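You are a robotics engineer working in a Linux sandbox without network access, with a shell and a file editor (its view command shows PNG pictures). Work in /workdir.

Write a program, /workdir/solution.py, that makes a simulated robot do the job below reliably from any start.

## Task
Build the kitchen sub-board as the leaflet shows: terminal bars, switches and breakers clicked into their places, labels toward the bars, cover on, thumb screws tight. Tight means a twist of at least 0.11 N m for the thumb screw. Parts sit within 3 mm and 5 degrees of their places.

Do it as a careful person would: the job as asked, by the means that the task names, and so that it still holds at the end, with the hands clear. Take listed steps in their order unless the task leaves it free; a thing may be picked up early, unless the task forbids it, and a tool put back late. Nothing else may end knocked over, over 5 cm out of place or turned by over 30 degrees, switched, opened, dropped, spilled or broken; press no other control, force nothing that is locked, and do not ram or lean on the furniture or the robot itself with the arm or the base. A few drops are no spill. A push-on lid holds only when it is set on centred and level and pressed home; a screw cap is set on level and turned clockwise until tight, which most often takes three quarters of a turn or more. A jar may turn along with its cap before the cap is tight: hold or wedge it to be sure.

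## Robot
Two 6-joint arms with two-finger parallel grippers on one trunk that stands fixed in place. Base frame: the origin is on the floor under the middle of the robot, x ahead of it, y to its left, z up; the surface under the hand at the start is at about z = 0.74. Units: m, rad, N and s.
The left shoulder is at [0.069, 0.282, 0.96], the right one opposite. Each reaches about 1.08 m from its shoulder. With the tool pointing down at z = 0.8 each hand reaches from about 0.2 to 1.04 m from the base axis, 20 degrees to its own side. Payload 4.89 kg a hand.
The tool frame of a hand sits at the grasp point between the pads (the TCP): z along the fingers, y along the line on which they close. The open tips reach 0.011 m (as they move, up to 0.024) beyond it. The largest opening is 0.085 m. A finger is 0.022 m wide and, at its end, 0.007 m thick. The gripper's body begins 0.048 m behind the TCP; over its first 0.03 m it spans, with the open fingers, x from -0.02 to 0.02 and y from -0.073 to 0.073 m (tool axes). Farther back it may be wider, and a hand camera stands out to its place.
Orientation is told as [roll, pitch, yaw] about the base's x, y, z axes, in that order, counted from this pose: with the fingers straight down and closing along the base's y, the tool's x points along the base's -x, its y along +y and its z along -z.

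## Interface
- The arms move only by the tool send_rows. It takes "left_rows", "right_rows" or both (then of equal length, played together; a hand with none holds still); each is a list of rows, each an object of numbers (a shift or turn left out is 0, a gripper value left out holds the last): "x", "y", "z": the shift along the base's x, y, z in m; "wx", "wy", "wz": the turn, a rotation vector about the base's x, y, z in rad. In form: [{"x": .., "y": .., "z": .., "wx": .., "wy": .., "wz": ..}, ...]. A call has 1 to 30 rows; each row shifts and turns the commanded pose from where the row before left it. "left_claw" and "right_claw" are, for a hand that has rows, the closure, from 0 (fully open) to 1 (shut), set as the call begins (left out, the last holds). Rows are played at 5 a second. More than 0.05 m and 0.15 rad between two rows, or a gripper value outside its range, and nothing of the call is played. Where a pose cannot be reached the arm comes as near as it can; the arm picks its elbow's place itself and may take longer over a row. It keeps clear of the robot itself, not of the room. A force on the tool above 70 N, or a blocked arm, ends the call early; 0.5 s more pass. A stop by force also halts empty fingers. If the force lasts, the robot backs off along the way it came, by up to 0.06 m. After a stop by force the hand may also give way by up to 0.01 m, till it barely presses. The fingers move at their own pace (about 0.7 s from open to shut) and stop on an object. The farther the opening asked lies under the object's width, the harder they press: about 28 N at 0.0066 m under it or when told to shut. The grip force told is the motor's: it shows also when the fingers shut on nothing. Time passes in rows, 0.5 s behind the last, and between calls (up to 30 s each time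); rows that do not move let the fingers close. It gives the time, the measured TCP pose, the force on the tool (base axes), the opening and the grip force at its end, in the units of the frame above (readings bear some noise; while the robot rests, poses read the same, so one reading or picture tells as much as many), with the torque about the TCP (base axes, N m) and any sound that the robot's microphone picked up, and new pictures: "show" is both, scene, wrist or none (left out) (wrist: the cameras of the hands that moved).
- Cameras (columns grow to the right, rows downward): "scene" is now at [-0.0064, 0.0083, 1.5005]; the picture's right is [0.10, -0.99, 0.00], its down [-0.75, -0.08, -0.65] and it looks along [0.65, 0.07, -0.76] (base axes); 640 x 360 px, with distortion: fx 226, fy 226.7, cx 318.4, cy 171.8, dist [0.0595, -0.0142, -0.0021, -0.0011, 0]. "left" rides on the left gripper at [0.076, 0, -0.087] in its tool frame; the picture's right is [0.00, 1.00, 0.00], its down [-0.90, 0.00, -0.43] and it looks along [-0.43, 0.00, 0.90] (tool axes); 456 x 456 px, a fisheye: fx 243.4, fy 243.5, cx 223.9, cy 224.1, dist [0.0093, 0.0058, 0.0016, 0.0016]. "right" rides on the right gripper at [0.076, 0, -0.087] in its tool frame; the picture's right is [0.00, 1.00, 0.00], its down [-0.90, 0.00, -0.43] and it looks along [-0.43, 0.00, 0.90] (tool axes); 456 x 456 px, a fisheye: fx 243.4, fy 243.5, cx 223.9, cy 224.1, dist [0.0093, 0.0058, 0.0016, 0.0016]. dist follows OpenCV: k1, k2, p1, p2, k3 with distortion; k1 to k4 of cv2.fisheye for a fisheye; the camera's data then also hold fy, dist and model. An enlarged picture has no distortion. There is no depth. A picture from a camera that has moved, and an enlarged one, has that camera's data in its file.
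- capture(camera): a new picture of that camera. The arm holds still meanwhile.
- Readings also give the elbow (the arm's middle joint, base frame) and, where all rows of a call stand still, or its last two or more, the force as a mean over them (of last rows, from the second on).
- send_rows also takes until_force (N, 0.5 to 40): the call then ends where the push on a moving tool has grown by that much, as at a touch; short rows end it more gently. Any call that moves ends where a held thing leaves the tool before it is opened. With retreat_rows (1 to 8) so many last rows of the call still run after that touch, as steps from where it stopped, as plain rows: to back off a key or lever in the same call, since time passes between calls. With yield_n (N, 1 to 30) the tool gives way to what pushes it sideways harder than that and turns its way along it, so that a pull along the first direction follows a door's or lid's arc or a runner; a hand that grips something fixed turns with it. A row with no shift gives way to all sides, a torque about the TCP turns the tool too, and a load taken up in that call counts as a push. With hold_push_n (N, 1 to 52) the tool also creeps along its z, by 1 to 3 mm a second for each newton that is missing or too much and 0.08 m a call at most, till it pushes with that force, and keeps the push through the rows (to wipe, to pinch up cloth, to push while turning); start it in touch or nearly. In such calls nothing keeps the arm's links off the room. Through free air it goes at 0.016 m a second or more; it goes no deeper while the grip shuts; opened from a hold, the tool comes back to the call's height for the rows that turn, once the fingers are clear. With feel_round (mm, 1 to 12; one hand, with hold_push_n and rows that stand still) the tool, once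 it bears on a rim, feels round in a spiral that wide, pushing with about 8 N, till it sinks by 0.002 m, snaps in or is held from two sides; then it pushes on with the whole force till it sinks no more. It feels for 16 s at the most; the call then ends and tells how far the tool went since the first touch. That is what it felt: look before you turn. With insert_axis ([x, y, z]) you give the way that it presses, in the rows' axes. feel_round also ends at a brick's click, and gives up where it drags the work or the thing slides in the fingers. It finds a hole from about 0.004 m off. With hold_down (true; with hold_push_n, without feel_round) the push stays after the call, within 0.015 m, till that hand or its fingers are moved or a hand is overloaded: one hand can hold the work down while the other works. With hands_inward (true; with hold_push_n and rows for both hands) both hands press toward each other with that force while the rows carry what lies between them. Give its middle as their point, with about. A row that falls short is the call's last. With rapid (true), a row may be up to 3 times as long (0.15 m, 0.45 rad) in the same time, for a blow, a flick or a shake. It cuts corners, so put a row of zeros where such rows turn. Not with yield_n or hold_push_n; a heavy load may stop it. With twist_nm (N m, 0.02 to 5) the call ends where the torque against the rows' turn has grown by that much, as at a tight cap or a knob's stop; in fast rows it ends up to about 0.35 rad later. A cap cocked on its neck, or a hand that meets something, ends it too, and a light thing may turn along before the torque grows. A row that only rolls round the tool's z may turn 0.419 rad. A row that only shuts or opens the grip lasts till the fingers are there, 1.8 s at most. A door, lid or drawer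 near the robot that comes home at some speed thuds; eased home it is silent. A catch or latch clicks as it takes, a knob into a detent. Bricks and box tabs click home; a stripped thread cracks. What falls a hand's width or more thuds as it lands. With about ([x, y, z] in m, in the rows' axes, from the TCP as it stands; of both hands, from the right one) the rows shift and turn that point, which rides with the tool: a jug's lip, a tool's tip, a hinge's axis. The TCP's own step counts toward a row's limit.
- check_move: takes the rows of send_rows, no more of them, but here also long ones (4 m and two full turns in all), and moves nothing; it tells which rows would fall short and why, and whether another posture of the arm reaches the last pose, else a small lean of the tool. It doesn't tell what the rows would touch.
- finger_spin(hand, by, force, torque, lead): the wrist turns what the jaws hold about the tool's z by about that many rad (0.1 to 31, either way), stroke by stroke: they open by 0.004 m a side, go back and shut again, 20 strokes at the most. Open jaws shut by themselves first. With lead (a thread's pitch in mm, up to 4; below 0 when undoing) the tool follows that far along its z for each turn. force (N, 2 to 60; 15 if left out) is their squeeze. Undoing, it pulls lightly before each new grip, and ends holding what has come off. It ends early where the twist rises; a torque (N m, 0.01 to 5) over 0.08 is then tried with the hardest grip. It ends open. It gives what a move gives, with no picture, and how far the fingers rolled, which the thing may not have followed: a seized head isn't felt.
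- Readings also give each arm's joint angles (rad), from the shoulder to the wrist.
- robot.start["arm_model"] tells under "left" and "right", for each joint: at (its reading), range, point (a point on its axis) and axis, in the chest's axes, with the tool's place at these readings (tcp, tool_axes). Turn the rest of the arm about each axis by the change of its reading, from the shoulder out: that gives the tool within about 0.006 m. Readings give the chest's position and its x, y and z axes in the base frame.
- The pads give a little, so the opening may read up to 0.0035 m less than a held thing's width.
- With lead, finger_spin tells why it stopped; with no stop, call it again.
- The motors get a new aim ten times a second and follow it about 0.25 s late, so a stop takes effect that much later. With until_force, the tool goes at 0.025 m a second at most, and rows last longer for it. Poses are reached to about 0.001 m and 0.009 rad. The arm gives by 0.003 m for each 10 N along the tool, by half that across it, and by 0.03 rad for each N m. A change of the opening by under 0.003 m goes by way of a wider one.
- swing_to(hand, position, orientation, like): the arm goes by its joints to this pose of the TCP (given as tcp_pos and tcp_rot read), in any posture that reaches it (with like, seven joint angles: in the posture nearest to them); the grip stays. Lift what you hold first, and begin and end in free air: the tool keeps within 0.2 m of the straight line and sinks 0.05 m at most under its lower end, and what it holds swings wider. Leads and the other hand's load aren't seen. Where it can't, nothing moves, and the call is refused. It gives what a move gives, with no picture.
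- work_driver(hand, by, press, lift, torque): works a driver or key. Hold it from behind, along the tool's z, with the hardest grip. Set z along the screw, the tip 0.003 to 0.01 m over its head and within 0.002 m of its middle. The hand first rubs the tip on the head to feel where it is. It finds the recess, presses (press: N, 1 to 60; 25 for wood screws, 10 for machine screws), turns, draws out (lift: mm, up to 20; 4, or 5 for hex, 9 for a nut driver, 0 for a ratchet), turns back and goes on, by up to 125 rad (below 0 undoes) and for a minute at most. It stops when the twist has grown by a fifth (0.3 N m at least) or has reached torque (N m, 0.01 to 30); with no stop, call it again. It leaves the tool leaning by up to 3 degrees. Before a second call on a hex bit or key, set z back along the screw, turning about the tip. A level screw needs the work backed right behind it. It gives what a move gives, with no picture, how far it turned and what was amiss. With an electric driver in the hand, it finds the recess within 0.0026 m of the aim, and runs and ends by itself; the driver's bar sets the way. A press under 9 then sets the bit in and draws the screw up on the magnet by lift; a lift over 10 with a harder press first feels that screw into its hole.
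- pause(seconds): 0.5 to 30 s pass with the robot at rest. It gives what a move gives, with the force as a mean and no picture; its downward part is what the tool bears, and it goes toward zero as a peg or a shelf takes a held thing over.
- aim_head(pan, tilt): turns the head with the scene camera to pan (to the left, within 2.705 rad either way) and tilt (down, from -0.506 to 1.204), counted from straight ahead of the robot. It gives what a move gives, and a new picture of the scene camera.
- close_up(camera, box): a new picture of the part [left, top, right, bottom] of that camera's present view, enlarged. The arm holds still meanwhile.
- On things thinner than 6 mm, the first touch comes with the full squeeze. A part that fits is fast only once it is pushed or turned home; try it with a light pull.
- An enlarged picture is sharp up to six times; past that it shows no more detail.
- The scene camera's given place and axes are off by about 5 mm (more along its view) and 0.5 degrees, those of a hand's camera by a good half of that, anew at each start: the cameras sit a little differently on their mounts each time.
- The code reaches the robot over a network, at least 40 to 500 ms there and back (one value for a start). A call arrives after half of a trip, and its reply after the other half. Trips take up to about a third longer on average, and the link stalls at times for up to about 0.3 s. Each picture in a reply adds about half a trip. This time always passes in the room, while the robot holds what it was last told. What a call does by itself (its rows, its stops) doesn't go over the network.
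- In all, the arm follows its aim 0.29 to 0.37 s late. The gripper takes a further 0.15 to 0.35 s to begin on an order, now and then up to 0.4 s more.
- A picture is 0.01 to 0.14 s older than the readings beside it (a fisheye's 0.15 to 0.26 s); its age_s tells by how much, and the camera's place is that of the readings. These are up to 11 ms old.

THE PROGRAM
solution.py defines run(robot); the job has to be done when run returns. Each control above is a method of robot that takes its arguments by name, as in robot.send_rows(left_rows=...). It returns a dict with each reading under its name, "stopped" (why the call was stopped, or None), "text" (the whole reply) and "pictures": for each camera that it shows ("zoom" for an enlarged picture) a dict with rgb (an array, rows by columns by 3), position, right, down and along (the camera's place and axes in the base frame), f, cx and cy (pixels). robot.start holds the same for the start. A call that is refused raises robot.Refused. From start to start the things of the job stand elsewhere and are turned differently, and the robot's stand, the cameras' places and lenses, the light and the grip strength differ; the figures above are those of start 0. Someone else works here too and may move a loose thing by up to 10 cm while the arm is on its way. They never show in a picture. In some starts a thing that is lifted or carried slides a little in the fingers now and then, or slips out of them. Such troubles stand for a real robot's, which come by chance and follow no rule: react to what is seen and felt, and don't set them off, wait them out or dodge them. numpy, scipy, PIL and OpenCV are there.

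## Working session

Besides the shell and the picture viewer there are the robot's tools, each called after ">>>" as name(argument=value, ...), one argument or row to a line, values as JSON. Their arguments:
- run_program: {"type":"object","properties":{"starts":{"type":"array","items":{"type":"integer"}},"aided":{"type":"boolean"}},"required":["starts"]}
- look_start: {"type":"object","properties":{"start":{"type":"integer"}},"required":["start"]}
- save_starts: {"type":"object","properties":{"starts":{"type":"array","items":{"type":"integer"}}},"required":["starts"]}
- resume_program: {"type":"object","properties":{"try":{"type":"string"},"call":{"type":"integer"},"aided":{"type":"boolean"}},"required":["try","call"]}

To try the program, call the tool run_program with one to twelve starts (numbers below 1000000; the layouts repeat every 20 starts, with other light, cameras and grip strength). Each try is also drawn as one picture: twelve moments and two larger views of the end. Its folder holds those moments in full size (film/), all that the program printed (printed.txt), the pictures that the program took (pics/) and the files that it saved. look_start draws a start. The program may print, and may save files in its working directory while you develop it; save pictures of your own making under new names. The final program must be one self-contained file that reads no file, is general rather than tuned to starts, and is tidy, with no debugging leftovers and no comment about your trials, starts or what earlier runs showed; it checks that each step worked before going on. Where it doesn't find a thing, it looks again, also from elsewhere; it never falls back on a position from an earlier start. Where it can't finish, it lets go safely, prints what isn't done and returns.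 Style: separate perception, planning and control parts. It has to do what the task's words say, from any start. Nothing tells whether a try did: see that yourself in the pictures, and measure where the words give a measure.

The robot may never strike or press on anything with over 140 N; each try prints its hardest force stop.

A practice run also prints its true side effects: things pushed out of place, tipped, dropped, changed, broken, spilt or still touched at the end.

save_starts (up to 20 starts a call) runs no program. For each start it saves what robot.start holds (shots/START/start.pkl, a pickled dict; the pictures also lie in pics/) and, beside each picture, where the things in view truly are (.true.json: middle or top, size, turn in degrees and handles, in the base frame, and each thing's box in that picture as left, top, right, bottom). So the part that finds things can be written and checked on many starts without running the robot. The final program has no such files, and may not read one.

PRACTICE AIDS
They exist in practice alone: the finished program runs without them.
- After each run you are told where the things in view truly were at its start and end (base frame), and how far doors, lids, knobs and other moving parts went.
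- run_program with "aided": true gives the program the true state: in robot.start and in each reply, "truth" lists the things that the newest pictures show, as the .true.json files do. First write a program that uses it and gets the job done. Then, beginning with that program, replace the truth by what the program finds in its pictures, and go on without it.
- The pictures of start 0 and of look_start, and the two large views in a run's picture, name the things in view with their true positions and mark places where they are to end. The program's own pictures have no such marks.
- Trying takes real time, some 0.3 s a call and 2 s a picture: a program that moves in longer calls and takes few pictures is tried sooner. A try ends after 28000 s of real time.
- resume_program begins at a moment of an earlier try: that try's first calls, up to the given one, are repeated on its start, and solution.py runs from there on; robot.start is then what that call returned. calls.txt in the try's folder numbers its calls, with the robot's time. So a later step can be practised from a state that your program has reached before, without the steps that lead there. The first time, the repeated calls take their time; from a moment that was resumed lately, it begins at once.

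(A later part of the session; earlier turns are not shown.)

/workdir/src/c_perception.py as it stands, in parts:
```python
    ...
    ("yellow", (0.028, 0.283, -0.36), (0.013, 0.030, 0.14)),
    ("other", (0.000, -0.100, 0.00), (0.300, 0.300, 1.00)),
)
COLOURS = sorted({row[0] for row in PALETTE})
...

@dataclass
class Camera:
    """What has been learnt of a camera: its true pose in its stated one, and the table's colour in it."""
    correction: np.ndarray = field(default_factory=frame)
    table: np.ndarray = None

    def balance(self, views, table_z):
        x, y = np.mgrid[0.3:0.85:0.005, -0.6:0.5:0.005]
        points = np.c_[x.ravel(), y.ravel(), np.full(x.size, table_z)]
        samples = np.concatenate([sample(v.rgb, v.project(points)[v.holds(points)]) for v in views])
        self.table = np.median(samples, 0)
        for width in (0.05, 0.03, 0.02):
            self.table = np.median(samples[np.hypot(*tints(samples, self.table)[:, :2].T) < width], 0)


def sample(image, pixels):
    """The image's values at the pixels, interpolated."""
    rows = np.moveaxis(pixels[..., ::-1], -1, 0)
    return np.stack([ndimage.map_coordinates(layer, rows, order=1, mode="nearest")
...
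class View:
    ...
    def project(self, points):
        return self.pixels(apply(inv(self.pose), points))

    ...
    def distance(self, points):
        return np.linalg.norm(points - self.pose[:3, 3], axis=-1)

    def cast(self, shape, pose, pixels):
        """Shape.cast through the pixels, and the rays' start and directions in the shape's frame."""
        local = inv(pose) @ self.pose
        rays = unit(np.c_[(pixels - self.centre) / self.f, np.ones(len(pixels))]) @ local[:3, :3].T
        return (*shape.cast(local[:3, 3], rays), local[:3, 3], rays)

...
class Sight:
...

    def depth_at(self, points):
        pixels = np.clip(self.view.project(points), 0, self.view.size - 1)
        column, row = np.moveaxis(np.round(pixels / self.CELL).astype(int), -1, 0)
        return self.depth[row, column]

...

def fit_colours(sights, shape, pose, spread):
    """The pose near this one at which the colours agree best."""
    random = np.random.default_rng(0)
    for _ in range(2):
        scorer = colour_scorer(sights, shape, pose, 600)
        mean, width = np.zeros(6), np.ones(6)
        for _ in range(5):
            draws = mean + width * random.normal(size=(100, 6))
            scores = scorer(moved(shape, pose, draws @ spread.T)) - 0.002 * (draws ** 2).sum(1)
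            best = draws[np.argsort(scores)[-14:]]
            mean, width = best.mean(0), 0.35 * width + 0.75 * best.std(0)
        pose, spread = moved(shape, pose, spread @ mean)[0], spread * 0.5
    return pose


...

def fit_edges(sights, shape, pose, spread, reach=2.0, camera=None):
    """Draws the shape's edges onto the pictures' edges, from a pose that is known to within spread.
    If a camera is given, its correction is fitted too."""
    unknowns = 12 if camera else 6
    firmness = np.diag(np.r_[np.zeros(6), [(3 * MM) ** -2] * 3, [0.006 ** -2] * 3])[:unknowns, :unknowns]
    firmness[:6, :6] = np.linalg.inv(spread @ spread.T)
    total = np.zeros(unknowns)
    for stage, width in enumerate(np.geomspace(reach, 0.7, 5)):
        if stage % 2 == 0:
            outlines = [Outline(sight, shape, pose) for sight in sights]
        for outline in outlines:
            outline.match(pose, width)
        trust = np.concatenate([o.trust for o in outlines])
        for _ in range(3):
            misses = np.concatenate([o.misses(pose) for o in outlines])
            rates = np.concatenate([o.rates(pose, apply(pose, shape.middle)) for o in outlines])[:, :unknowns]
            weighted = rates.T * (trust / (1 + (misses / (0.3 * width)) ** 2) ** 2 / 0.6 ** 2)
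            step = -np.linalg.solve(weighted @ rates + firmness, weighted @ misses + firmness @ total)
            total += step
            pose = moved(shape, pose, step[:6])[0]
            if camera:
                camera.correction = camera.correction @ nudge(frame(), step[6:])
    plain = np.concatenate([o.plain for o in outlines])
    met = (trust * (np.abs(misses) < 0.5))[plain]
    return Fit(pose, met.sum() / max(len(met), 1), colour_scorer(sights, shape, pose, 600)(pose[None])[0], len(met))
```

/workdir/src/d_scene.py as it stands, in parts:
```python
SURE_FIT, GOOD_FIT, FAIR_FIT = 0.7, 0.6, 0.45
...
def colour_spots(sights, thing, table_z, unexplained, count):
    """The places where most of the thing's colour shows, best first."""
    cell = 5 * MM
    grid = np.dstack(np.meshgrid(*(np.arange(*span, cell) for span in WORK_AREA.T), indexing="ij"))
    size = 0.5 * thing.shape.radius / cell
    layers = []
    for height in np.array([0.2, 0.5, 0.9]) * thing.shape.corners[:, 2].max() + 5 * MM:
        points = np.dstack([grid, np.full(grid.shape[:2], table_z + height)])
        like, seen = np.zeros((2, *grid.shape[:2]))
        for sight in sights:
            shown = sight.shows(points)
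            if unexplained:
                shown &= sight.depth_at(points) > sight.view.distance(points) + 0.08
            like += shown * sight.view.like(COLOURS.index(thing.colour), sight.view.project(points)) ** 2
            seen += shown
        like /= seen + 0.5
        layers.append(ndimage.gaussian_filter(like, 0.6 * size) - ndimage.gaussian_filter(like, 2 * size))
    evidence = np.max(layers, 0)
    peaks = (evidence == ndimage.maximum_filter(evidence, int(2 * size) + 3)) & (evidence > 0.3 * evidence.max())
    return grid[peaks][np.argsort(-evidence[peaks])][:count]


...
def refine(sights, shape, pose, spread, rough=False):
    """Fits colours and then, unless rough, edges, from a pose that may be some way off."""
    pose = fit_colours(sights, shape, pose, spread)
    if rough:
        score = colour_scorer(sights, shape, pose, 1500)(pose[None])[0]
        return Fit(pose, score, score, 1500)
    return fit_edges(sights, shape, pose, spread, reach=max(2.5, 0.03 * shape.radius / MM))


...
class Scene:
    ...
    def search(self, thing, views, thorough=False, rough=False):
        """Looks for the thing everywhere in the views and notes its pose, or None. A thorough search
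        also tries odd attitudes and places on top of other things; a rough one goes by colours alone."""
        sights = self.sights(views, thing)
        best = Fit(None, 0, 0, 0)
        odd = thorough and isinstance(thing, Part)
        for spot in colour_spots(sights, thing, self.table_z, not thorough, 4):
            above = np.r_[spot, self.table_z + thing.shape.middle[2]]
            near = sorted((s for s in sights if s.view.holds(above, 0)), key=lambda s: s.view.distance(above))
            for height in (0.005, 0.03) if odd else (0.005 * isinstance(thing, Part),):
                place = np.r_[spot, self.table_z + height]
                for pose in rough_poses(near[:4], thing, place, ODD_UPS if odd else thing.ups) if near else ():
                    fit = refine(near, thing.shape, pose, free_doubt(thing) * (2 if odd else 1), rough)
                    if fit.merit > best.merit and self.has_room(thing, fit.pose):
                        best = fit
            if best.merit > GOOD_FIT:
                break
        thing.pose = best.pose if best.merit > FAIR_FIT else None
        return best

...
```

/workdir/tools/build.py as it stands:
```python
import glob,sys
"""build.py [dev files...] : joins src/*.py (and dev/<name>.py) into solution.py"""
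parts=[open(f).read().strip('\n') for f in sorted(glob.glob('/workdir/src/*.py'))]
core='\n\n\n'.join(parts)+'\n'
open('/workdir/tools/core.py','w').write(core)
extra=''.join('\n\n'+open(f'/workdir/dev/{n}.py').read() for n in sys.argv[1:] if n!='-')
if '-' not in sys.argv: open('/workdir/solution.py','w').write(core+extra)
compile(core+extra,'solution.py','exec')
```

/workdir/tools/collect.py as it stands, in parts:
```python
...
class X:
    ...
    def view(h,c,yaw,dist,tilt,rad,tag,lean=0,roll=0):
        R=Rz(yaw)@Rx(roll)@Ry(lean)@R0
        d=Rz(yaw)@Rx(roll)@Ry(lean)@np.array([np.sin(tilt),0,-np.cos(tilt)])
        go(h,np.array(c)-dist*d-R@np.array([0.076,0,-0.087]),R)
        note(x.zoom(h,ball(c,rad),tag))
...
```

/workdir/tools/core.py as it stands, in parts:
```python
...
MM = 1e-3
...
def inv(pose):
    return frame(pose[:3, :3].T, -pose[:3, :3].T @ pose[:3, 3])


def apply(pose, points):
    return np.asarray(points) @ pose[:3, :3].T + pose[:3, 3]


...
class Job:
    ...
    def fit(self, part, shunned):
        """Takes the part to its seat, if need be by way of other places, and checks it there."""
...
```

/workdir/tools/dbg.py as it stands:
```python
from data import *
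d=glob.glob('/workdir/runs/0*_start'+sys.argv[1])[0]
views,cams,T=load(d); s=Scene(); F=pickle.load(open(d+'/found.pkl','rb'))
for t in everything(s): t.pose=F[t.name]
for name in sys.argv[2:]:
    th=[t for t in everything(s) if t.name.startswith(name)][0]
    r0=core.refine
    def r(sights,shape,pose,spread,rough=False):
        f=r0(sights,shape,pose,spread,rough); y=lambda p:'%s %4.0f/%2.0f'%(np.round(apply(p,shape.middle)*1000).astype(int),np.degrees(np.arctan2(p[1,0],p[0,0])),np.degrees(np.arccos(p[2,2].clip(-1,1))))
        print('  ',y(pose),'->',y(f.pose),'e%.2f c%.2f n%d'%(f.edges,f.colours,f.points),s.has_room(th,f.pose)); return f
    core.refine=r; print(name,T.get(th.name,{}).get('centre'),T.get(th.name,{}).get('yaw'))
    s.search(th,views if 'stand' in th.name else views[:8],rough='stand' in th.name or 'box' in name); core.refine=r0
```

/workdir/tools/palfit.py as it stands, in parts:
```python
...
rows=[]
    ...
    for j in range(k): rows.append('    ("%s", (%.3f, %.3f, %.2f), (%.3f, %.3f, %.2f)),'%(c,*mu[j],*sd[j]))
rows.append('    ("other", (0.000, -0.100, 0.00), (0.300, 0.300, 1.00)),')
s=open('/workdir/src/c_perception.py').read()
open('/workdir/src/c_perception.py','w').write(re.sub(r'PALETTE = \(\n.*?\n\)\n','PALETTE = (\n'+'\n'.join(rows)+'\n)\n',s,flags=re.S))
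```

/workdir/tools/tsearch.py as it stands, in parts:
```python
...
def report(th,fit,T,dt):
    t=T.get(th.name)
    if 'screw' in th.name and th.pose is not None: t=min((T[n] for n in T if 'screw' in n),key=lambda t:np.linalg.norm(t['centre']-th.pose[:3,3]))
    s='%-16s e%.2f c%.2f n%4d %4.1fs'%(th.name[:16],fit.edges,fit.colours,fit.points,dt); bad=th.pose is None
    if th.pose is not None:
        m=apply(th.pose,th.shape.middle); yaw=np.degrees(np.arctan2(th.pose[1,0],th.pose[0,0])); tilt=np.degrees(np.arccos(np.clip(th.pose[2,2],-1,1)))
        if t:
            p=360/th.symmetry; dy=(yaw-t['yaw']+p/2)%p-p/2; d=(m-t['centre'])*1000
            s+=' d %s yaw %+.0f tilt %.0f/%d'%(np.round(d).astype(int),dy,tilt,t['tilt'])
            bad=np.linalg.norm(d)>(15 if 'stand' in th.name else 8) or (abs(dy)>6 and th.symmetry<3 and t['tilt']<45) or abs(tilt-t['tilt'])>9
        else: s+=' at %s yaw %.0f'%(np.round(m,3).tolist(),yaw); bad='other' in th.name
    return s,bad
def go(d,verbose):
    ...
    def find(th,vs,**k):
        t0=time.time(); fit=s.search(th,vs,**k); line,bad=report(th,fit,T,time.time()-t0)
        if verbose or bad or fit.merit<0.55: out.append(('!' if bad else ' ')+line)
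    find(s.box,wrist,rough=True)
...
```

>>> run_program(
  starts=[110,111,112,113,114,115,116,117,118,119],
  aided=true,
)

```text
start 110: the program ran to its end; ended at 25 s after 17 calls; force stops 0; side effects: none; picture: runs/010_start110/film.png
truly, at the start (base frame, m): sub-board back box middle [0.628, -0.065, 0.775], turned 10.0 degrees; sub-board cover middle [0.583, 0.288, 0.776], turned -121.0 degrees; red main switch middle [0.809, -0.426, 0.787], turned 88.0 degrees; grey trip switch middle [0.717, -0.518, 0.778], turned -19.0 degrees; purple hob breaker middle [0.647, -0.335, 0.787], turned -91.0 degrees; orange oven breaker middle [0.788, -0.276, 0.787], turned -91.0 degrees; teal socket breaker middle [0.646, -0.397, 0.787], turned -91.0 degrees; yellow light breaker middle [0.787, -0.338, 0.787], turned -91.0 degrees; blue terminal bar middle [0.826, -0.086, 0.752], turned 80.0 degrees; green terminal bar middle [0.858, 0.091, 0.752], turned -102.0 degrees; thumb screw middle [0.772, 0.294, 0.763], turned -154.0 degrees; thumb screw middle [0.846, 0.438, 0.754], turned 31.0 degrees; sub-board parts board middle [0.717, -0.336, 0.744], turned -91.0 degrees; brown spares box left lid wing middle [0.839, -0.709, 0.741], turned to 0.0 degrees (shut 90.0, open 0.0)
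truly, at the end (base frame, m): sub-board back box middle [0.628, -0.065, 0.775], turned 10.0 degrees; sub-board cover middle [0.583, 0.288, 0.776], turned -121.0 degrees; red main switch middle [0.809, -0.426, 0.787], turned 88.0 degrees; grey trip switch middle [0.717, -0.518, 0.778], turned -19.0 degrees; purple hob breaker middle [0.647, -0.335, 0.787], turned -91.0 degrees; orange oven breaker middle [0.788, -0.276, 0.787], turned -91.0 degrees; teal socket breaker middle [0.646, -0.397, 0.787], turned -91.0 degrees; yellow light breaker middle [0.787, -0.338, 0.787], turned -91.0 degrees; blue terminal bar middle [0.826, -0.086, 0.752], turned 80.0 degrees; green terminal bar middle [0.858, 0.091, 0.752], turned -102.0 degrees; thumb screw middle [0.772, 0.294, 0.763], turned -154.0 degrees; thumb screw middle [0.846, 0.438, 0.754], turned 31.0 degrees
truly, parts that move: brown spares box left lid wing turns from 90 (shut) to 0 (open) degrees: 0 at the start, 0 to 0 on the way, 0 at the end; brown spares box tuck flap turns from 90 (shut) to 0 (open) degrees: -0 at the start, -0 to -0 on the way, -0 at the end

start 111: the program ran to its end; ended at 17 s after 17 calls; force stops 0; side effects: none; picture: runs/010_start111/film.png
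truly, at the start (base frame, m): sub-board back box middle [0.58, -0.03, 0.775], turned -90.0 degrees; sub-board cover middle [0.567, 0.275, 0.776], turned -90.0 degrees; red main switch middle [0.722, -0.421, 0.787], turned -109.0 degrees; grey trip switch middle [0.553, -0.22, 0.787], turned 104.0 degrees; purple hob breaker middle [0.555, -0.335, 0.787], turned -90.0 degrees; orange oven breaker middle [0.695, -0.273, 0.787], turned -90.0 degrees; teal socket breaker middle [0.555, -0.397, 0.787], turned -90.0 degrees; yellow light breaker middle [0.695, -0.335, 0.787], turned -90.0 degrees; blue terminal bar middle [0.917, 0.214, 0.752], turned -63.0 degrees; green terminal bar middle [0.846, 0.226, 0.752], turned -148.0 degrees; thumb screw middle [0.718, 0.419, 0.754], turned -127.0 degrees; thumb screw middle [0.662, 0.124, 0.754], turned 1.0 degrees; sub-board parts board middle [0.625, -0.335, 0.744], turned -90.0 degrees; sub-board parts board middle [0.625, 0.275, 0.753], turned -90.0 degrees
truly, at the end (base frame, m): sub-board back box middle [0.58, -0.03, 0.775], turned -90.0 degrees; sub-board cover middle [0.567, 0.275, 0.776], turned -90.0 degrees; red main switch middle [0.722, -0.421, 0.787], turned -109.0 degrees; grey trip switch middle [0.553, -0.22, 0.787], turned 104.0 degrees; purple hob breaker middle [0.555, -0.335, 0.787], turned -90.0 degrees; orange oven breaker middle [0.695, -0.273, 0.787], turned -90.0 degrees; teal socket breaker middle [0.555, -0.397, 0.787], turned -90.0 degrees; yellow light breaker middle [0.695, -0.335, 0.787], turned -90.0 degrees; blue terminal bar middle [0.917, 0.214, 0.752], turned -63.0 degrees; green terminal bar middle [0.846, 0.226, 0.752], turned -148.0 degrees; thumb screw middle [0.718, 0.419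, 0.754], turned -127.0 degrees; thumb screw middle [0.662, 0.124, 0.754], turned 1.0 degrees; blue hinge carton middle [0.53, -0.88, 0.749], turned 86.0 degrees; folded green t-shirt middle [0.673, 0.84, 0.771], turned -179.0 degrees
truly, parts that move: brown spares box tuck flap turns from 90 (shut) to 0 (open) degrees: -0 at the start, -0 to -0 on the way, -0 at the end

start 112: the program ran to its end; ended at 20 s after 17 calls; force stops 0; side effects: none; picture: runs/010_start112/film.png
truly, at the start (base frame, m): sub-board back box middle [0.533, 0.172, 0.775], turned 66.0 degrees; sub-board cover middle [0.598, 0.505, 0.776], turned 179.0 degrees; red main switch middle [0.687, -0.293, 0.784], turned -8.0 degrees; grey trip switch middle [0.929, -0.175, 0.76], turned -180.0 degrees; purple hob breaker middle [0.639, -0.152, 0.787], turned -86.0 degrees; orange oven breaker middle [0.774, -0.08, 0.787], turned -86.0 degrees; teal socket breaker middle [0.644, -0.214, 0.787], turned -86.0 degrees; yellow light breaker middle [0.779, -0.142, 0.787], turned -86.0 degrees; blue terminal bar middle [0.761, 0.136, 0.752], turned 84.0 degrees; green terminal bar middle [0.866, 0.191, 0.752], turned -57.0 degrees; thumb screw middle [0.805, 0.472, 0.763], turned -2.0 degrees; thumb screw middle [0.798, 0.649, 0.754], turned -34.0 degrees; sub-board parts board middle [0.709, -0.147, 0.744], turned -86.0 degrees
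truly, at the end (base frame, m): sub-board back box middle [0.533, 0.172, 0.775], turned 66.0 degrees; sub-board cover middle [0.598, 0.505, 0.776], turned 179.0 degrees; red main switch middle [0.687, -0.293, 0.784], turned -8.0 degrees; grey trip switch middle [0.929, -0.175, 0.76], turned -180.0 degrees; purple hob breaker middle [0.639, -0.152, 0.787], turned -86.0 degrees; orange oven breaker middle [0.774, -0.08, 0.787], turned -86.0 degrees; teal socket breaker middle [0.644, -0.214, 0.787], turned -86.0 degrees; yellow light breaker middle [0.779, -0.142, 0.787], turned -86.0 degrees; blue terminal bar middle [0.761, 0.136, 0.752], turned 84.0 degrees; green terminal bar middle [0.866, 0.191, 0.752], turned -57.0 degrees; thumb screw middle [0.805, 0.472, 0.763], turned -2.0 degrees; thumb screw middle [0.798, 0.649, 0.754], turned -34.0 degrees; blue hinge carton middle [0.63, -0.68, 0.749], turned 86.0 degrees
truly, parts that move: brown spares box left lid wing turns from 90 (shut) to 0 (open) degrees: 0 at the start, 0 to 0 on the way, 0 at the end; brown spares box left back ear turns from 90 (shut) to 0 (open) degrees: 0 at the start, 0 to 0 on the way, 0 at the end; brown spares box tuck flap turns from 90 (shut) to 0 (open) degrees: -0 at the start, -0 to -0 on the way, -0 at the end

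start 113: the program ran to its end; ended at 16 s after 17 calls; force stops 0; side effects: none; picture: runs/010_start113/film.png
truly, at the start (base frame, m): sub-board back box middle [0.553, 0.068, 0.775], turned 179.0 degrees; sub-board cover middle [0.496, 0.415, 0.775], turned -62.0 degrees; red main switch middle [0.589, -0.137, 0.787], turned 71.0 degrees; grey trip switch middle [0.801, -0.299, 0.778], turned 0.0 degrees; purple hob breaker middle [0.555, -0.235, 0.787], turned -90.0 degrees; orange oven breaker middle [0.695, -0.173, 0.787], turned -90.0 degrees; teal socket breaker middle [0.555, -0.297, 0.787], turned -90.0 degrees; yellow light breaker middle [0.695, -0.235, 0.787], turned -90.0 degrees; blue terminal bar middle [0.425, 0.226, 0.752], turned -13.0 degrees; green terminal bar middle [0.715, 0.28, 0.761], turned 77.0 degrees; thumb screw middle [0.674, 0.441, 0.763], turned -64.0 degrees; thumb screw middle [0.524, 0.233, 0.754], turned 176.0 degrees; sub-board parts board middle [0.625, -0.235, 0.744], turned -90.0 degrees; sub-board parts board middle [0.625, 0.375, 0.753], turned -90.0 degrees; brown spares box left lid wing middle [0.739, -0.609, 0.741], turned to 0.0 degrees (shut 90.0, open 0.0); brown spares box tuck flap middle [0.86, -0.518, 0.741], turned to -0.0 degrees (shut 90.0, open 0.0)
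truly, at the end (base frame, m): sub-board back box middle [0.553, 0.068, 0.775], turned 179.0 degrees; sub-board cover middle [0.496, 0.415, 0.775], turned -62.0 degrees; red main switch middle [0.589, -0.137, 0.787], turned 71.0 degrees; grey trip switch middle [0.801, -0.299, 0.778], turned 0.0 degrees; purple hob breaker middle [0.555, -0.235, 0.787], turned -90.0 degrees; orange oven breaker middle [0.695, -0.173, 0.787], turned -90.0 degrees; teal socket breaker middle [0.555, -0.297, 0.787], turned -90.0 degrees; yellow light breaker middle [0.695, -0.235, 0.787], turned -90.0 degrees; blue terminal bar middle [0.425, 0.226, 0.752], turned -13.0 degrees; green terminal bar middle [0.715, 0.28, 0.761], turned 77.0 degrees; thumb screw middle [0.674, 0.441, 0.763], turned -64.0 degrees; thumb screw middle [0.524, 0.233, 0.754], turned 176.0 degrees; blue hinge carton middle [0.53, -0.78, 0.749], turned 86.0 degrees; brown spares box left inner wall middle [0.651, -0.805, 0.741], turned to 0.0 degrees (shut 90.0, open 0.0)
truly, parts that move: brown spares box left lid wing turns from 90 (shut) to 0 (open) degrees: 0 at the start, 0 to 0 on the way, 0 at the end; brown spares box tuck flap turns from 90 (shut) to 0 (open) degrees: -0 at the start, -0 to -0 on the way, -0 at the end; brown spares box lid turns from 90 (shut) to 0 (open) degrees: -0 at the start, -0 to -0 on the way, -0 at the end; brown spares box left inner wall turns from 90 (shut) to 0 (open) degrees: 0 at the start, 0 to 0 on the way, 0 at the end

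start 114: the program ran to its end; ended at 18 s after 17 calls; force stops 0; side effects: none; picture: runs/010_start114/film.png
truly, at the start (base frame, m): sub-board back box middle [0.647, 0.126, 0.775], turned -88.0 degrees; sub-board cover middle [0.487, 0.453, 0.775], turned -77.0 degrees; red main switch middle [0.728, -0.373, 0.778], turned -46.0 degrees; grey trip switch middle [0.514, 0.102, 0.778], turned 2.0 degrees; purple hob breaker middle [0.539, -0.206, 0.787], turned -90.0 degrees; orange oven breaker middle [0.679, -0.143, 0.787], turned -90.0 degrees; teal socket breaker middle [0.54, -0.268, 0.787], turned -90.0 degrees; yellow light breaker middle [0.679, -0.205, 0.787], turned -90.0 degrees; blue terminal bar middle [0.8, 0.537, 0.752], turned -122.0 degrees; green terminal bar middle [0.728, 0.596, 0.752], turned -92.0 degrees; thumb screw middle [0.725, 0.352, 0.763], turned 34.0 degrees; thumb screw middle [0.634, 0.427, 0.763], turned 162.0 degrees; sub-board parts board middle [0.615, 0.416, 0.753], turned -89.0 degrees; sub-board parts board middle [0.609, -0.206, 0.744], turned -90.0 degrees; sub-board leaflet middle [0.904, 0.052, 0.873], turned -89.0 degrees
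truly, at the end (base frame, m): sub-board back box middle [0.647, 0.126, 0.775], turned -88.0 degrees; sub-board cover middle [0.487, 0.453, 0.775], turned -77.0 degrees; red main switch middle [0.728, -0.373, 0.778], turned -46.0 degrees; grey trip switch middle [0.514, 0.102, 0.778], turned 2.0 degrees; purple hob breaker middle [0.539, -0.206, 0.787], turned -90.0 degrees; orange oven breaker middle [0.679, -0.143, 0.787], turned -90.0 degrees; teal socket breaker middle [0.54, -0.268, 0.787], turned -90.0 degrees; yellow light breaker middle [0.679, -0.205, 0.787], turned -90.0 degrees; blue terminal bar middle [0.8, 0.537, 0.752], turned -122.0 degrees; green terminal bar middle [0.728, 0.596, 0.752], turned -92.0 degrees; thumb screw middle [0.725, 0.352, 0.763], turned 34.0 degrees; thumb screw middle [0.634, 0.427, 0.763], turned 162.0 degrees; blue hinge carton middle [0.53, -0.73, 0.749], turned 86.0 degrees; brown spares box left inner wall middle [0.651, -0.755, 0.741], turned to 0.0 degrees (shut 90.0, open 0.0)
truly, parts that move: brown spares box left lid wing turns from 90 (shut) to 0 (open) degrees: 0 at the start, 0 to 0 on the way, 0 at the end; brown spares box left back ear turns from 90 (shut) to 0 (open) degrees: 0 at the start, 0 to 0 on the way, 0 at the end; brown spares box tuck flap turns from 90 (shut) to 0 (open) degrees: -0 at the start, -0 to -0 on the way, -0 at the end; brown spares box lid turns from 90 (shut) to 0 (open) degrees: -0 at the start, -0 to -0 on the way, -0 at the end; brown spares box left inner wall turns from 90 (shut) to 0 (open) degrees: 0 at the start, 0 to 0 on the way, 0 at the end

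start 115: the program ran to its end; ended at 24 s after 17 calls; force stops 0; side effects: none; picture: runs/010_start115/film.png
truly, at the start (base frame, m): sub-board back box middle [0.609, 0.053, 0.775], turned -94.0 degrees; sub-board cover middle [0.537, 0.34, 0.776], turned -169.0 degrees; red main switch middle [0.634, -0.385, 0.784], turned 38.0 degrees; grey trip switch middle [0.588, -0.19, 0.787], turned -81.0 degrees; purple hob breaker middle [0.547, -0.254, 0.787], turned -87.0 degrees; orange oven breaker middle [0.684, -0.185, 0.787], turned -87.0 degrees; teal socket breaker middle [0.551, -0.316, 0.787], turned -87.0 degrees; yellow light breaker middle [0.687, -0.247, 0.787], turned -87.0 degrees; blue terminal bar middle [0.686, 0.557, 0.752], turned -9.0 degrees; green terminal bar middle [0.906, 0.422, 0.752], turned -41.0 degrees; thumb screw middle [0.638, 0.481, 0.763], turned 83.0 degrees; thumb screw middle [0.788, 0.454, 0.754], turned -27.0 degrees; sub-board parts board middle [0.625, 0.375, 0.753], turned -90.0 degrees; sub-board parts board middle [0.617, -0.251, 0.744], turned -87.0 degrees; sub-board leaflet middle [0.908, 0.122, 0.873], turned -93.0 degrees
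truly, at the end (base frame, m): sub-board back box middle [0.609, 0.053, 0.775], turned -94.0 degrees; sub-board cover middle [0.537, 0.34, 0.776], turned -169.0 degrees; red main switch middle [0.634, -0.385, 0.784], turned 38.0 degrees; grey trip switch middle [0.588, -0.19, 0.787], turned -81.0 degrees; purple hob breaker middle [0.547, -0.254, 0.787], turned -87.0 degrees; orange oven breaker middle [0.684, -0.185, 0.787], turned -87.0 degrees; teal socket breaker middle [0.551, -0.316, 0.787], turned -87.0 degrees; yellow light breaker middle [0.687, -0.247, 0.787], turned -87.0 degrees; blue terminal bar middle [0.686, 0.557, 0.752], turned -9.0 degrees; green terminal bar middle [0.906, 0.422, 0.752], turned -41.0 degrees; thumb screw middle [0.638, 0.481, 0.763], turned 83.0 degrees; thumb screw middle [0.788, 0.454, 0.754], turned -27.0 degrees; blue hinge carton middle [0.53, -0.78, 0.749], turned 86.0 degrees; brown spares box left inner wall middle [0.651, -0.805, 0.741], turned to 0.0 degrees (shut 90.0, open 0.0)
truly, parts that move: brown spares box left lid wing turns from 90 (shut) to 0 (open) degrees: 0 at the start, 0 to 0 on the way, 0 at the end; brown spares box tuck flap turns from 90 (shut) to 0 (open) degrees: -0 at the start, -0 to -0 on the way, -0 at the end; brown spares box lid turns from 90 (shut) to 0 (open) degrees: -0 at the start, -0 to -0 on the way, -0 at the end; brown spares box left inner wall turns from 90 (shut) to 0 (open) degrees: 0 at the start, 0 to 0 on the way, 0 at the end

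start 116: the program ran to its end; ended at 18 s after 17 calls; force stops 0; side effects: none; picture: runs/010_start116/film.png
truly, at the start (base frame, m): sub-board back box middle [0.577, 0.061, 0.775], turned -88.0 degrees; sub-board cover middle [0.452, 0.427, 0.775], turned -67.0 degrees; red main switch middle [0.547, -0.374, 0.784], turned 38.0 degrees; grey trip switch middle [0.442, -0.311, 0.784], turned 123.0 degrees; purple hob breaker middle [0.547, -0.229, 0.787], turned -92.0 degrees; orange oven breaker middle [0.689, -0.172, 0.787], turned -92.0 degrees; teal socket breaker middle [0.545, -0.291, 0.787], turned -92.0 degrees; yellow light breaker middle [0.687, -0.234, 0.787], turned -92.0 degrees; blue terminal bar middle [0.73, 0.47, 0.761], turned 92.0 degrees; green terminal bar middle [0.61, 0.521, 0.761], turned -139.0 degrees; thumb screw middle [0.705, 0.156, 0.754], turned -24.0 degrees; thumb screw middle [0.523, 0.251, 0.754], turned -160.0 degrees; sub-board parts board middle [0.605, 0.402, 0.753], turned -82.0 degrees; sub-board parts board middle [0.617, -0.232, 0.744], turned -92.0 degrees; brown spares box tuck flap middle [0.86, -0.518, 0.741], turned to -0.0 degrees (shut 90.0, open 0.0); sub-board leaflet middle [0.921, 0.085, 0.873], turned -91.0 degrees
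truly, at the end (base frame, m): sub-board back box middle [0.577, 0.061, 0.775], turned -88.0 degrees; sub-board cover middle [0.452, 0.427, 0.775], turned -67.0 degrees; red main switch middle [0.547, -0.374, 0.784], turned 38.0 degrees; grey trip switch middle [0.442, -0.311, 0.784], turned 123.0 degrees; purple hob breaker middle [0.547, -0.229, 0.787], turned -92.0 degrees; orange oven breaker middle [0.689, -0.172, 0.787], turned -92.0 degrees; teal socket breaker middle [0.545, -0.291, 0.787], turned -92.0 degrees; yellow light breaker middle [0.687, -0.234, 0.787], turned -92.0 degrees; blue terminal bar middle [0.73, 0.47, 0.761], turned 92.0 degrees; green terminal bar middle [0.61, 0.521, 0.761], turned -139.0 degrees; thumb screw middle [0.705, 0.156, 0.754], turned -24.0 degrees; thumb screw middle [0.523, 0.251, 0.754], turned -160.0 degrees; blue hinge carton middle [0.53, -0.78, 0.749], turned 86.0 degrees; brown spares box left inner wall middle [0.651, -0.805, 0.741], turned to 0.0 degrees (shut 90.0, open 0.0)
truly, parts that move: brown spares box tuck flap turns from 90 (shut) to 0 (open) degrees: -0 at the start, -0 to -0 on the way, -0 at the end; brown spares box left lid wing turns from 90 (shut) to 0 (open) degrees: 0 at the start, 0 to 0 on the way, 0 at the end; brown spares box lid turns from 90 (shut) to 0 (open) degrees: -0 at the start, -0 to -0 on the way, -0 at the end; brown spares box left inner wall turns from 90 (shut) to 0 (open) degrees: 0 at the start, 0 to 0 on the way, 0 at the end

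start 117: the program ran to its end; ended at 24 s after 17 calls; force stops 0; side effects: none; picture: runs/010_start117/film.png
truly, at the start (base frame, m): sub-board back box middle [0.646, -0.004, 0.775], turned -168.0 degrees; sub-board cover middle [0.562, 0.332, 0.776], turned 6.0 degrees; red main switch middle [0.633, -0.451, 0.778], turned 70.0 degrees; grey trip switch middle [0.821, -0.447, 0.778], turned 102.0 degrees; purple hob breaker middle [0.595, -0.268, 0.787], turned -92.0 degrees; orange oven breaker middle [0.738, -0.213, 0.787], turned -92.0 degrees; teal socket breaker middle [0.592, -0.33, 0.787], turned -92.0 degrees; yellow light breaker middle [0.735, -0.275, 0.787], turned -92.0 degrees; blue terminal bar middle [0.872, 0.457, 0.752], turned 63.0 degrees; green terminal bar middle [0.823, 0.318, 0.761], turned 7.0 degrees; thumb screw middle [0.667, 0.176, 0.754], turned -36.0 degrees; thumb screw middle [0.585, 0.165, 0.754], turned 28.0 degrees; sub-board parts board middle [0.668, 0.333, 0.753], turned -89.0 degrees; sub-board parts board middle [0.665, -0.271, 0.744], turned -92.0 degrees
truly, at the end (base frame, m): sub-board back box middle [0.646, -0.004, 0.775], turned -168.0 degrees; sub-board cover middle [0.562, 0.332, 0.776], turned 6.0 degrees; red main switch middle [0.633, -0.451, 0.778], turned 70.0 degrees; grey trip switch middle [0.821, -0.447, 0.778], turned 102.0 degrees; purple hob breaker middle [0.595, -0.268, 0.787], turned -92.0 degrees; orange oven breaker middle [0.738, -0.213, 0.787], turned -92.0 degrees; teal socket breaker middle [0.592, -0.33, 0.787], turned -92.0 degrees; yellow light breaker middle [0.735, -0.275, 0.787], turned -92.0 degrees; blue terminal bar middle [0.872, 0.457,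 0.752], turned 63.0 degrees; green terminal bar middle [0.823, 0.318, 0.761], turned 7.0 degrees; thumb screw middle [0.667, 0.176, 0.754], turned -36.0 degrees; thumb screw middle [0.585, 0.165, 0.754], turned 28.0 degrees; blue hinge carton middle [0.58, -0.83, 0.749], turned 86.0 degrees
truly, parts that move: brown spares box tuck flap turns from 90 (shut) to 0 (open) degrees: -0 at the start, -0 to -0 on the way, -0 at the end; brown spares box left lid wing turns from 90 (shut) to 0 (open) degrees: 0 at the start, 0 to 0 on the way, 0 at the end

start 118: the program ran to its end; ended at 16 s after 17 calls; force stops 0; side effects: none; picture: runs/010_start118/film.png
truly, at the start (base frame, m): sub-board back box middle [0.515, -0.031, 0.775], turned -56.0 degrees; sub-board cover middle [0.567, 0.275, 0.776], turned -90.0 degrees; red main switch middle [0.74, -0.439, 0.787], turned 106.0 degrees; grey trip switch middle [0.415, -0.508, 0.778], turned 3.0 degrees; purple hob breaker middle [0.547, -0.34, 0.787], turned -89.0 degrees; orange oven breaker middle [0.686, -0.276, 0.787], turned -89.0 degrees; teal socket breaker middle [0.548, -0.402, 0.787], turned -89.0 degrees; yellow light breaker middle [0.687, -0.338, 0.787], turned -89.0 degrees; blue terminal bar middle [0.728, 0.097, 0.752], turned 131.0 degrees; green terminal bar middle [0.782, 0.354, 0.76], turned -159.0 degrees; thumb screw middle [0.821, 0.274, 0.754], turned 70.0 degrees; thumb screw middle [0.641, 0.425, 0.754], turned 115.0 degrees; sub-board parts board middle [0.617, -0.339, 0.744], turned -89.0 degrees; sub-board parts board middle [0.625, 0.275, 0.753], turned -90.0 degrees; brown spares box left lid wing middle [0.739, -0.709, 0.741], turned to 0.0 degrees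 (shut 90.0, open 0.0); brown spares box tuck flap middle [0.86, -0.618, 0.741], turned to -0.0 degrees (shut 90.0, open 0.0)
truly, at the end (base frame, m): sub-board back box middle [0.515, -0.031, 0.775], turned -56.0 degrees; sub-board cover middle [0.567, 0.275, 0.776], turned -90.0 degrees; red main switch middle [0.74, -0.439, 0.787], turned 106.0 degrees; grey trip switch middle [0.415, -0.508, 0.778], turned 3.0 degrees; purple hob breaker middle [0.547, -0.34, 0.787], turned -89.0 degrees; orange oven breaker middle [0.686, -0.276, 0.787], turned -89.0 degrees; teal socket breaker middle [0.548, -0.402, 0.787], turned -89.0 degrees; yellow light breaker middle [0.687, -0.338, 0.787], turned -89.0 degrees; blue terminal bar middle [0.728, 0.097, 0.752], turned 131.0 degrees; green terminal bar middle [0.782, 0.354, 0.76], turned -159.0 degrees; thumb screw middle [0.821, 0.274, 0.754], turned 70.0 degrees; thumb screw middle [0.641, 0.425, 0.754], turned 115.0 degrees; blue hinge carton middle [0.53, -0.88, 0.749], turned 86.0 degrees; folded green t-shirt middle [0.673, 0.84, 0.771], turned -179.0 degrees; folded green t-shirt middle [0.666, 0.836, 0.75], turned 179.0 degrees
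truly, parts that move: brown spares box left lid wing turns from 90 (shut) to 0 (open) degrees: 0 at the start, 0 to 0 on the way, 0 at the end; brown spares box tuck flap turns from 90 (shut) to 0 (open) degrees: -0 at the start, -0 to -0 on the way, -0 at the end

start 119: the program ran to its end; ended at 19 s after 17 calls; force stops 0; side effects: none; picture: runs/010_start119/film.png
truly, at the start (base frame, m): sub-board back box middle [0.52, 0.169, 0.775], turned 84.0 degrees; sub-board cover middle [0.532, 0.56, 0.774], turned -126.0 degrees; red main switch middle [0.589, -0.286, 0.778], turned 93.0 degrees; grey trip switch middle [0.599, -0.018, 0.787], turned 94.0 degrees; purple hob breaker middle [0.54, -0.124, 0.787], turned -89.0 degrees; orange oven breaker middle [0.679, -0.061, 0.787], turned -89.0 degrees; teal socket breaker middle [0.54, -0.186, 0.787], turned -89.0 degrees; yellow light breaker middle [0.68, -0.123, 0.787], turned -89.0 degrees; blue terminal bar middle [0.731, 0.675, 0.752], turned -163.0 degrees; green terminal bar middle [0.784, 0.579, 0.759], turned -137.0 degrees; thumb screw middle [0.819, 0.522, 0.754], turned -34.0 degrees; thumb screw middle [0.8, 0.469, 0.754], turned 167.0 degrees; sub-board parts board middle [0.625, 0.475, 0.753], turned -90.0 degrees; sub-board parts board middle [0.61, -0.124, 0.744], turned -89.0 degrees
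truly, at the end (base frame, m): sub-board back box middle [0.52, 0.169, 0.775], turned 84.0 degrees; sub-board cover middle [0.532, 0.56, 0.774], turned -126.0 degrees; red main switch middle [0.589, -0.286, 0.778], turned 93.0 degrees; grey trip switch middle [0.599, -0.018, 0.787], turned 94.0 degrees; purple hob breaker middle [0.54, -0.124, 0.787], turned -89.0 degrees; orange oven breaker middle [0.679, -0.061, 0.787], turned -89.0 degrees; teal socket breaker middle [0.54, -0.186, 0.787], turned -89.0 degrees; yellow light breaker middle [0.68, -0.123, 0.787], turned -89.0 degrees; blue terminal bar middle [0.731, 0.675, 0.752], turned -163.0 degrees; green terminal bar middle [0.784, 0.579, 0.759], turned -137.0 degrees; thumb screw middle [0.819, 0.522, 0.754], turned -34.0 degrees; thumb screw middle [0.8, 0.469, 0.754], turned 167.0 degrees; blue hinge carton middle [0.53, -0.68, 0.749], turned 86.0 degrees; brown spares box left inner wall middle [0.651, -0.705, 0.741], turned to 0.0 degrees (shut 90.0, open 0.0); sub-board parts board middle [0.625, 0.475, 0.753], turned -90.0 degrees; brown spares box left wall top middle [0.685, -0.705, 0.741], turned to 0.0 degrees (shut 90.0, open 0.0)
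truly, parts that move: brown spares box left lid wing turns from 90 (shut) to 0 (open) degrees: 0 at the start, 0 to 0 on the way, 0 at the end; brown spares box left back ear turns from 90 (shut) to 0 (open) degrees: 0 at the start, 0 to 0 on the way, 0 at the end; brown spares box tuck flap turns from 90 (shut) to 0 (open) degrees: -0 at the start, -0 to -0 on the way, -0 at the end; brown spares box lid turns from 90 (shut) to 0 (open) degrees: -0 at the start, -0 to -0 on the way, -0 at the end; brown spares box left inner wall turns from 90 (shut) to 0 (open) degrees: 0 at the start, 0 to 0 on the way, 0 at the end; brown spares box left wall top turns from 90 (shut) to 0 (open) degrees: 0 at the start, 0 to 0 on the way, 0 at the end
```

```bash
cd /workdir && python - <<'EOF'
import re
p='src/c_perception.py'; s=open(p).read()
a=s.index('    def depth_at(self, points):'); b=s.index('def fit_colours(')
s=s[:a]+'''    def clear_beyond(self, points):
        """The points' pixels, and how far the sight is clear beyond each; far below 0 outside the picture."""
        local = apply(inv(self.view.pose), points)
        pixels = self.view.pixels(local)
        inside = np.clip(pixels, 3, self.view.size - 4)
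        cells = (inside / self.CELL + 0.5).astype(int)
        near = np.linalg.norm(local, axis=-1) * (1 - 2 * self.CELL / self.view.f) - 2 * MM
        return pixels, np.where((inside == pixels).all(-1), self.depth[cells[..., 1], cells[..., 0]] - near, -1)

    def shows(self, points):
        return self.clear_beyond(points)[1] > 0


class Patches:
    """Points on the side of a shape that faces a sight, with their colours. Those of the rim around
    the shape count against it."""

    def __init__(self, sight, shape, pose, count):
        self.sight, view = sight, sight.view
        corners = view.project(apply(pose, shape.corners))
        low, high = np.clip([corners.min(0), corners.max(0)], -0.4 * view.size, 1.4 * view.size)
        step = max(np.sqrt(np.prod(high - low) / count), (high - low).max() / 60, 1.0)
        grid = np.dstack(np.meshgrid(*(np.arange(a - 1.5 * step, b + 2 * step, step) for a, b in zip(low, high))))
        depth, piece, _, eye, rays = view.cast(shape, pose, grid.reshape(-1, 2))
        gap, nearest = ndimage.distance_transform_edt((piece < 0).reshape(grid.shape[:2]), return_indices=True)
        nearest = np.ravel_multi_index(nearest.reshape(2, -1), gap.shape, mode="clip")
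        keep = (gap.ravel() < 2.1) & (piece[nearest] >= 0)
        names, colours = np.unique(shape.colours[piece[nearest[keep]]], return_inverse=True)
        on_shape = piece[keep] >= 0
        areas = np.bincount(colours[on_shape], minlength=len(names)) + 4.0
        self.points = eye + rays[keep] * depth[nearest[keep], None]
        self.colours = np.array([COLOURS.index(name) for name in names], int)[colours]
        self.weights = np.where(on_shape, 1, -0.6) / np.sqrt(areas[colours])
        self.gains = np.maximum(self.weights, 0)

    def read(self, poses):
        """For each pose and point: whether it shows, and how like its colour the picture is there."""
        pixels, clear = self.sight.clear_beyond(self.points @ poses[:, :3, :3].transpose(0, 2, 1) + poses[:, None, :3, 3])
        return clear > 0, self.sight.view.like(self.colours, pixels)


def colour_scorer(sights, shape, pose, count):
    """A function that tells how much the colours speak for poses near this one; hidden parts say nothing."""
    patches = [Patches(sight, shape, pose, count) for sight in sights]
    most = sum(p.gains.sum() for p in patches) + 1.0

    def scores(poses):
        readings = [(p.weights, *p.read(poses)) for p in patches]
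        return sum((shown * (like - 0.4)) @ weights for weights, shown, like in readings) / most

    return scores


def colour_match(sights, shape, pose):
    """How well the colours that show agree, 1 at best, and how much of the shape the best sight shows."""
    agreed, seen, shares = 0.0, 1.0, [0.0]
    for patches in (Patches(sight, shape, pose, 1000) for sight in sights):
        shown, like = (values[0] for values in patches.read(pose[None]))
        agreed, seen = agreed + (shown * like) @ patches.weights, seen + shown @ patches.gains
        shares.append(shown @ patches.gains / (patches.gains.sum() + 1e-9))
    return agreed / seen, max(shares)


'''+s[b:]
a=s.index('@dataclass\nclass Fit:'); b=s.index('def fit_edges(')
s=s[:a]+'''@dataclass
class Fit:
    pose: np.ndarray = None
    edges: float = 0.0      # the share of the plain edges that were found where the pose puts them
    colours: float = 0.0
    seen: float = 0.0

    @property
    def merit(self):
        return (self.edges + self.colours) / 2

    @property
    def weight(self):
        """The merit, less for what is mostly hidden."""
        return self.merit * min(1.0, 0.55 + 0.6 * self.seen)


'''+s[b:]
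s=s.replace("    return Fit(pose, met.sum() / max(len(met), 1), colour_scorer(sights, shape, pose, 600)(pose[None])[0], len(met))",
"    return Fit(pose, met.sum() / (len(met) + 5), *colour_match(sights, shape, pose))")
s=s.replace('''    ("other", (0.000''','''    ("table", (0.010, 0.020, -0.60), (0.015, 0.030, 0.30)),
    ("other", (0.000''')
open(p,'w').write(s)
p='src/d_scene.py'; s=open(p).read()
s=s.replace('''            shown = sight.shows(points)
            if unexplained:
                shown &= sight.depth_at(points) > sight.view.distance(points) + 0.08
            like += shown * sight.view.like(COLOURS.index(thing.colour), sight.view.project(points)) ** 2
''','''            pixels, clear = sight.clear_beyond(points)
            shown = clear > 0.09 * unexplained
            like += shown * sight.view.like(COLOURS.index(thing.colour), pixels) ** 2
''')
s=s.replace('''        score = colour_scorer(sights, shape, pose, 1500)(pose[None])[0]
        return Fit(pose, score, score, 1500)''','''        colours, seen = colour_match(sights, shape, pose)
        return Fit(pose, colours, colours, seen)''')
s=s.replace("best = Fit(None, 0, 0, 0)","best = Fit()")
s=s.replace("if fit.merit > best.merit and self.has_room","if fit.weight > best.weight and self.has_room").replace("if best.merit > GOOD_FIT:","if best.weight > GOOD_FIT:").replace("best.pose if best.merit > FAIR_FIT","best.pose if best.weight > FAIR_FIT")
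open(p,'w').write(s)
for p in('tools/tsearch.py','tools/dbg.py'):
    s=open(p).read(); s=s.replace('n%4d','s%.2f').replace('fit.points','fit.seen').replace('n%d','s%.2f').replace('f.points','f.seen').replace('fit.merit<0.55','fit.weight<0.55'); open(p,'w').write(s)
p='tools/palfit.py'; s=open(p).read()
s=s.replace('''rows.append('    ("other"''','''rows.append('    ("table", (0.010, 0.020, -0.60), (0.015, 0.030, 0.30)),')
rows.append('    ("other"'''); open(p,'w').write(s)
EOF
python tools/build.py - && cd tools && export OMP_NUM_THREADS=1 OPENBLAS_NUM_THREADS=1 && (timeout 570 python tsearch.py q 107 100 101 102 103 > s1.txt 2>&1 & timeout 570 python tsearch.py q 104 105 106 108 109 > s2.txt 2>&1; wait); cat s1.txt s2.txt
```

```text
== 107 95s
!other stand      e0.65 c0.65 s1.00  8.0s at [1.054, -0.458, 0.873] yaw 1
 green terminal b e0.50 c0.53 s1.00 11.1s d [ 2  0 -1] yaw +1 tilt 2/0
!second thumb scr e0.46 c0.60 s1.00  3.5s d [-1 -1  1] yaw -12 tilt 9/0
== 100 81s
!other stand      e0.51 c0.51 s1.00  8.5s at [1.386, 0.73, 0.873] yaw -4
!plain board      e0.88 c0.90 s0.58  3.9s d [ 14 597  -1] yaw +2 tilt 0/0
== 101 110s
!other stand      e0.65 c0.65 s0.94  7.1s at [1.388, -0.276, 0.873] yaw 171
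!blue terminal ba e0.40 c0.67 s1.00  3.9s d [ -354 -1239     2] yaw +15 tilt 96/0
 first thumb scre e0.47 c0.52 s1.00 11.1s d [ 2 -2 -3] yaw +4 tilt 7/0
!second thumb scr e0.41 c0.54 s0.99 10.9s d [  -7 -747    0] yaw -14 tilt 4/0
== 102 143s
!other stand      e0.68 c0.68 s0.94 11.7s at [1.434, -0.246, 0.873] yaw 175
!first thumb scre e0.69 c0.66 s1.00  4.9s d [ 0 -3 -5] yaw +8 tilt 9/0
!board with block e0.11 c0.68 s0.79 12.4s
== 104 83s
!other stand      e0.59 c0.59 s1.00  6.9s at [1.375, -0.252, 0.873] yaw 170
!blue terminal ba e0.58 c0.85 s0.66  2.0s d [ -311 -1124     4] yaw -43 tilt 85/0
 green terminal b e0.45 c0.64 s1.00  5.7s d [-1  1  0] yaw +0 tilt 5/0
 first thumb scre e0.58 c0.50 s1.00  7.4s d [-1  1 -2] yaw -12 tilt 98/90
!second thumb scr e0.52 c0.32 s1.00  7.5s
!board with block e0.18 c0.76 s0.67  6.6s
== 105 96s
!other stand      e0.64 c0.64 s1.00  5.4s at [1.103, -0.403, 0.873] yaw 0
!blue terminal ba e0.43 c0.67 s0.99  6.3s d [266 883  -1] yaw -3 tilt 98/0
 green terminal b e0.50 c0.56 s1.00  7.7s d [ 2 -4  1] yaw -1 tilt 12/13
!first thumb scre e0.46 c0.59 s1.00  6.1s d [-3  4  5] yaw +5 tilt 92/0
!second thumb scr e0.47 c0.56 s1.00  4.2s d [ 3 -9  3] yaw -9 tilt 94/0
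 board with block e0.54 c0.81 s0.39  7.7s d [ 5 -1 -3] yaw -1 tilt 0/0
== 106 116s
!other stand      e0.60 c0.60 s0.78  2.9s at [1.381, -0.243, 0.873] yaw -13
 blue terminal ba e0.50 c0.55 s1.00  5.9s d [-1 -2  1] yaw -4 tilt 11/17
 main switch      e0.44 c0.65 s1.00  5.9s d [ 2 -1 -3] yaw -0 tilt 9/9
 socket breaker   e0.39 c0.61 s1.00  9.0s d [ 3  1 -3] yaw +0 tilt 1/0
!second thumb scr e0.55 c0.63 s1.00  9.5s d [ 3 -8  6] yaw -9 tilt 94/0
!plain board      e0.94 c0.84 s0.43  4.8s d [ -5 618  -1] yaw -2 tilt 0/0
== 108 122s
!other stand      e0.61 c0.61 s1.00 12.5s at [1.052, -0.298, 0.871] yaw 0
!green terminal b e0.45 c0.55 s1.00  7.3s d [-3 -5  3] yaw -12 tilt 5/0
!plain board      e0.86 c0.89 s0.57  6.0s d [ 15 622   1] yaw +3 tilt 0/0
```

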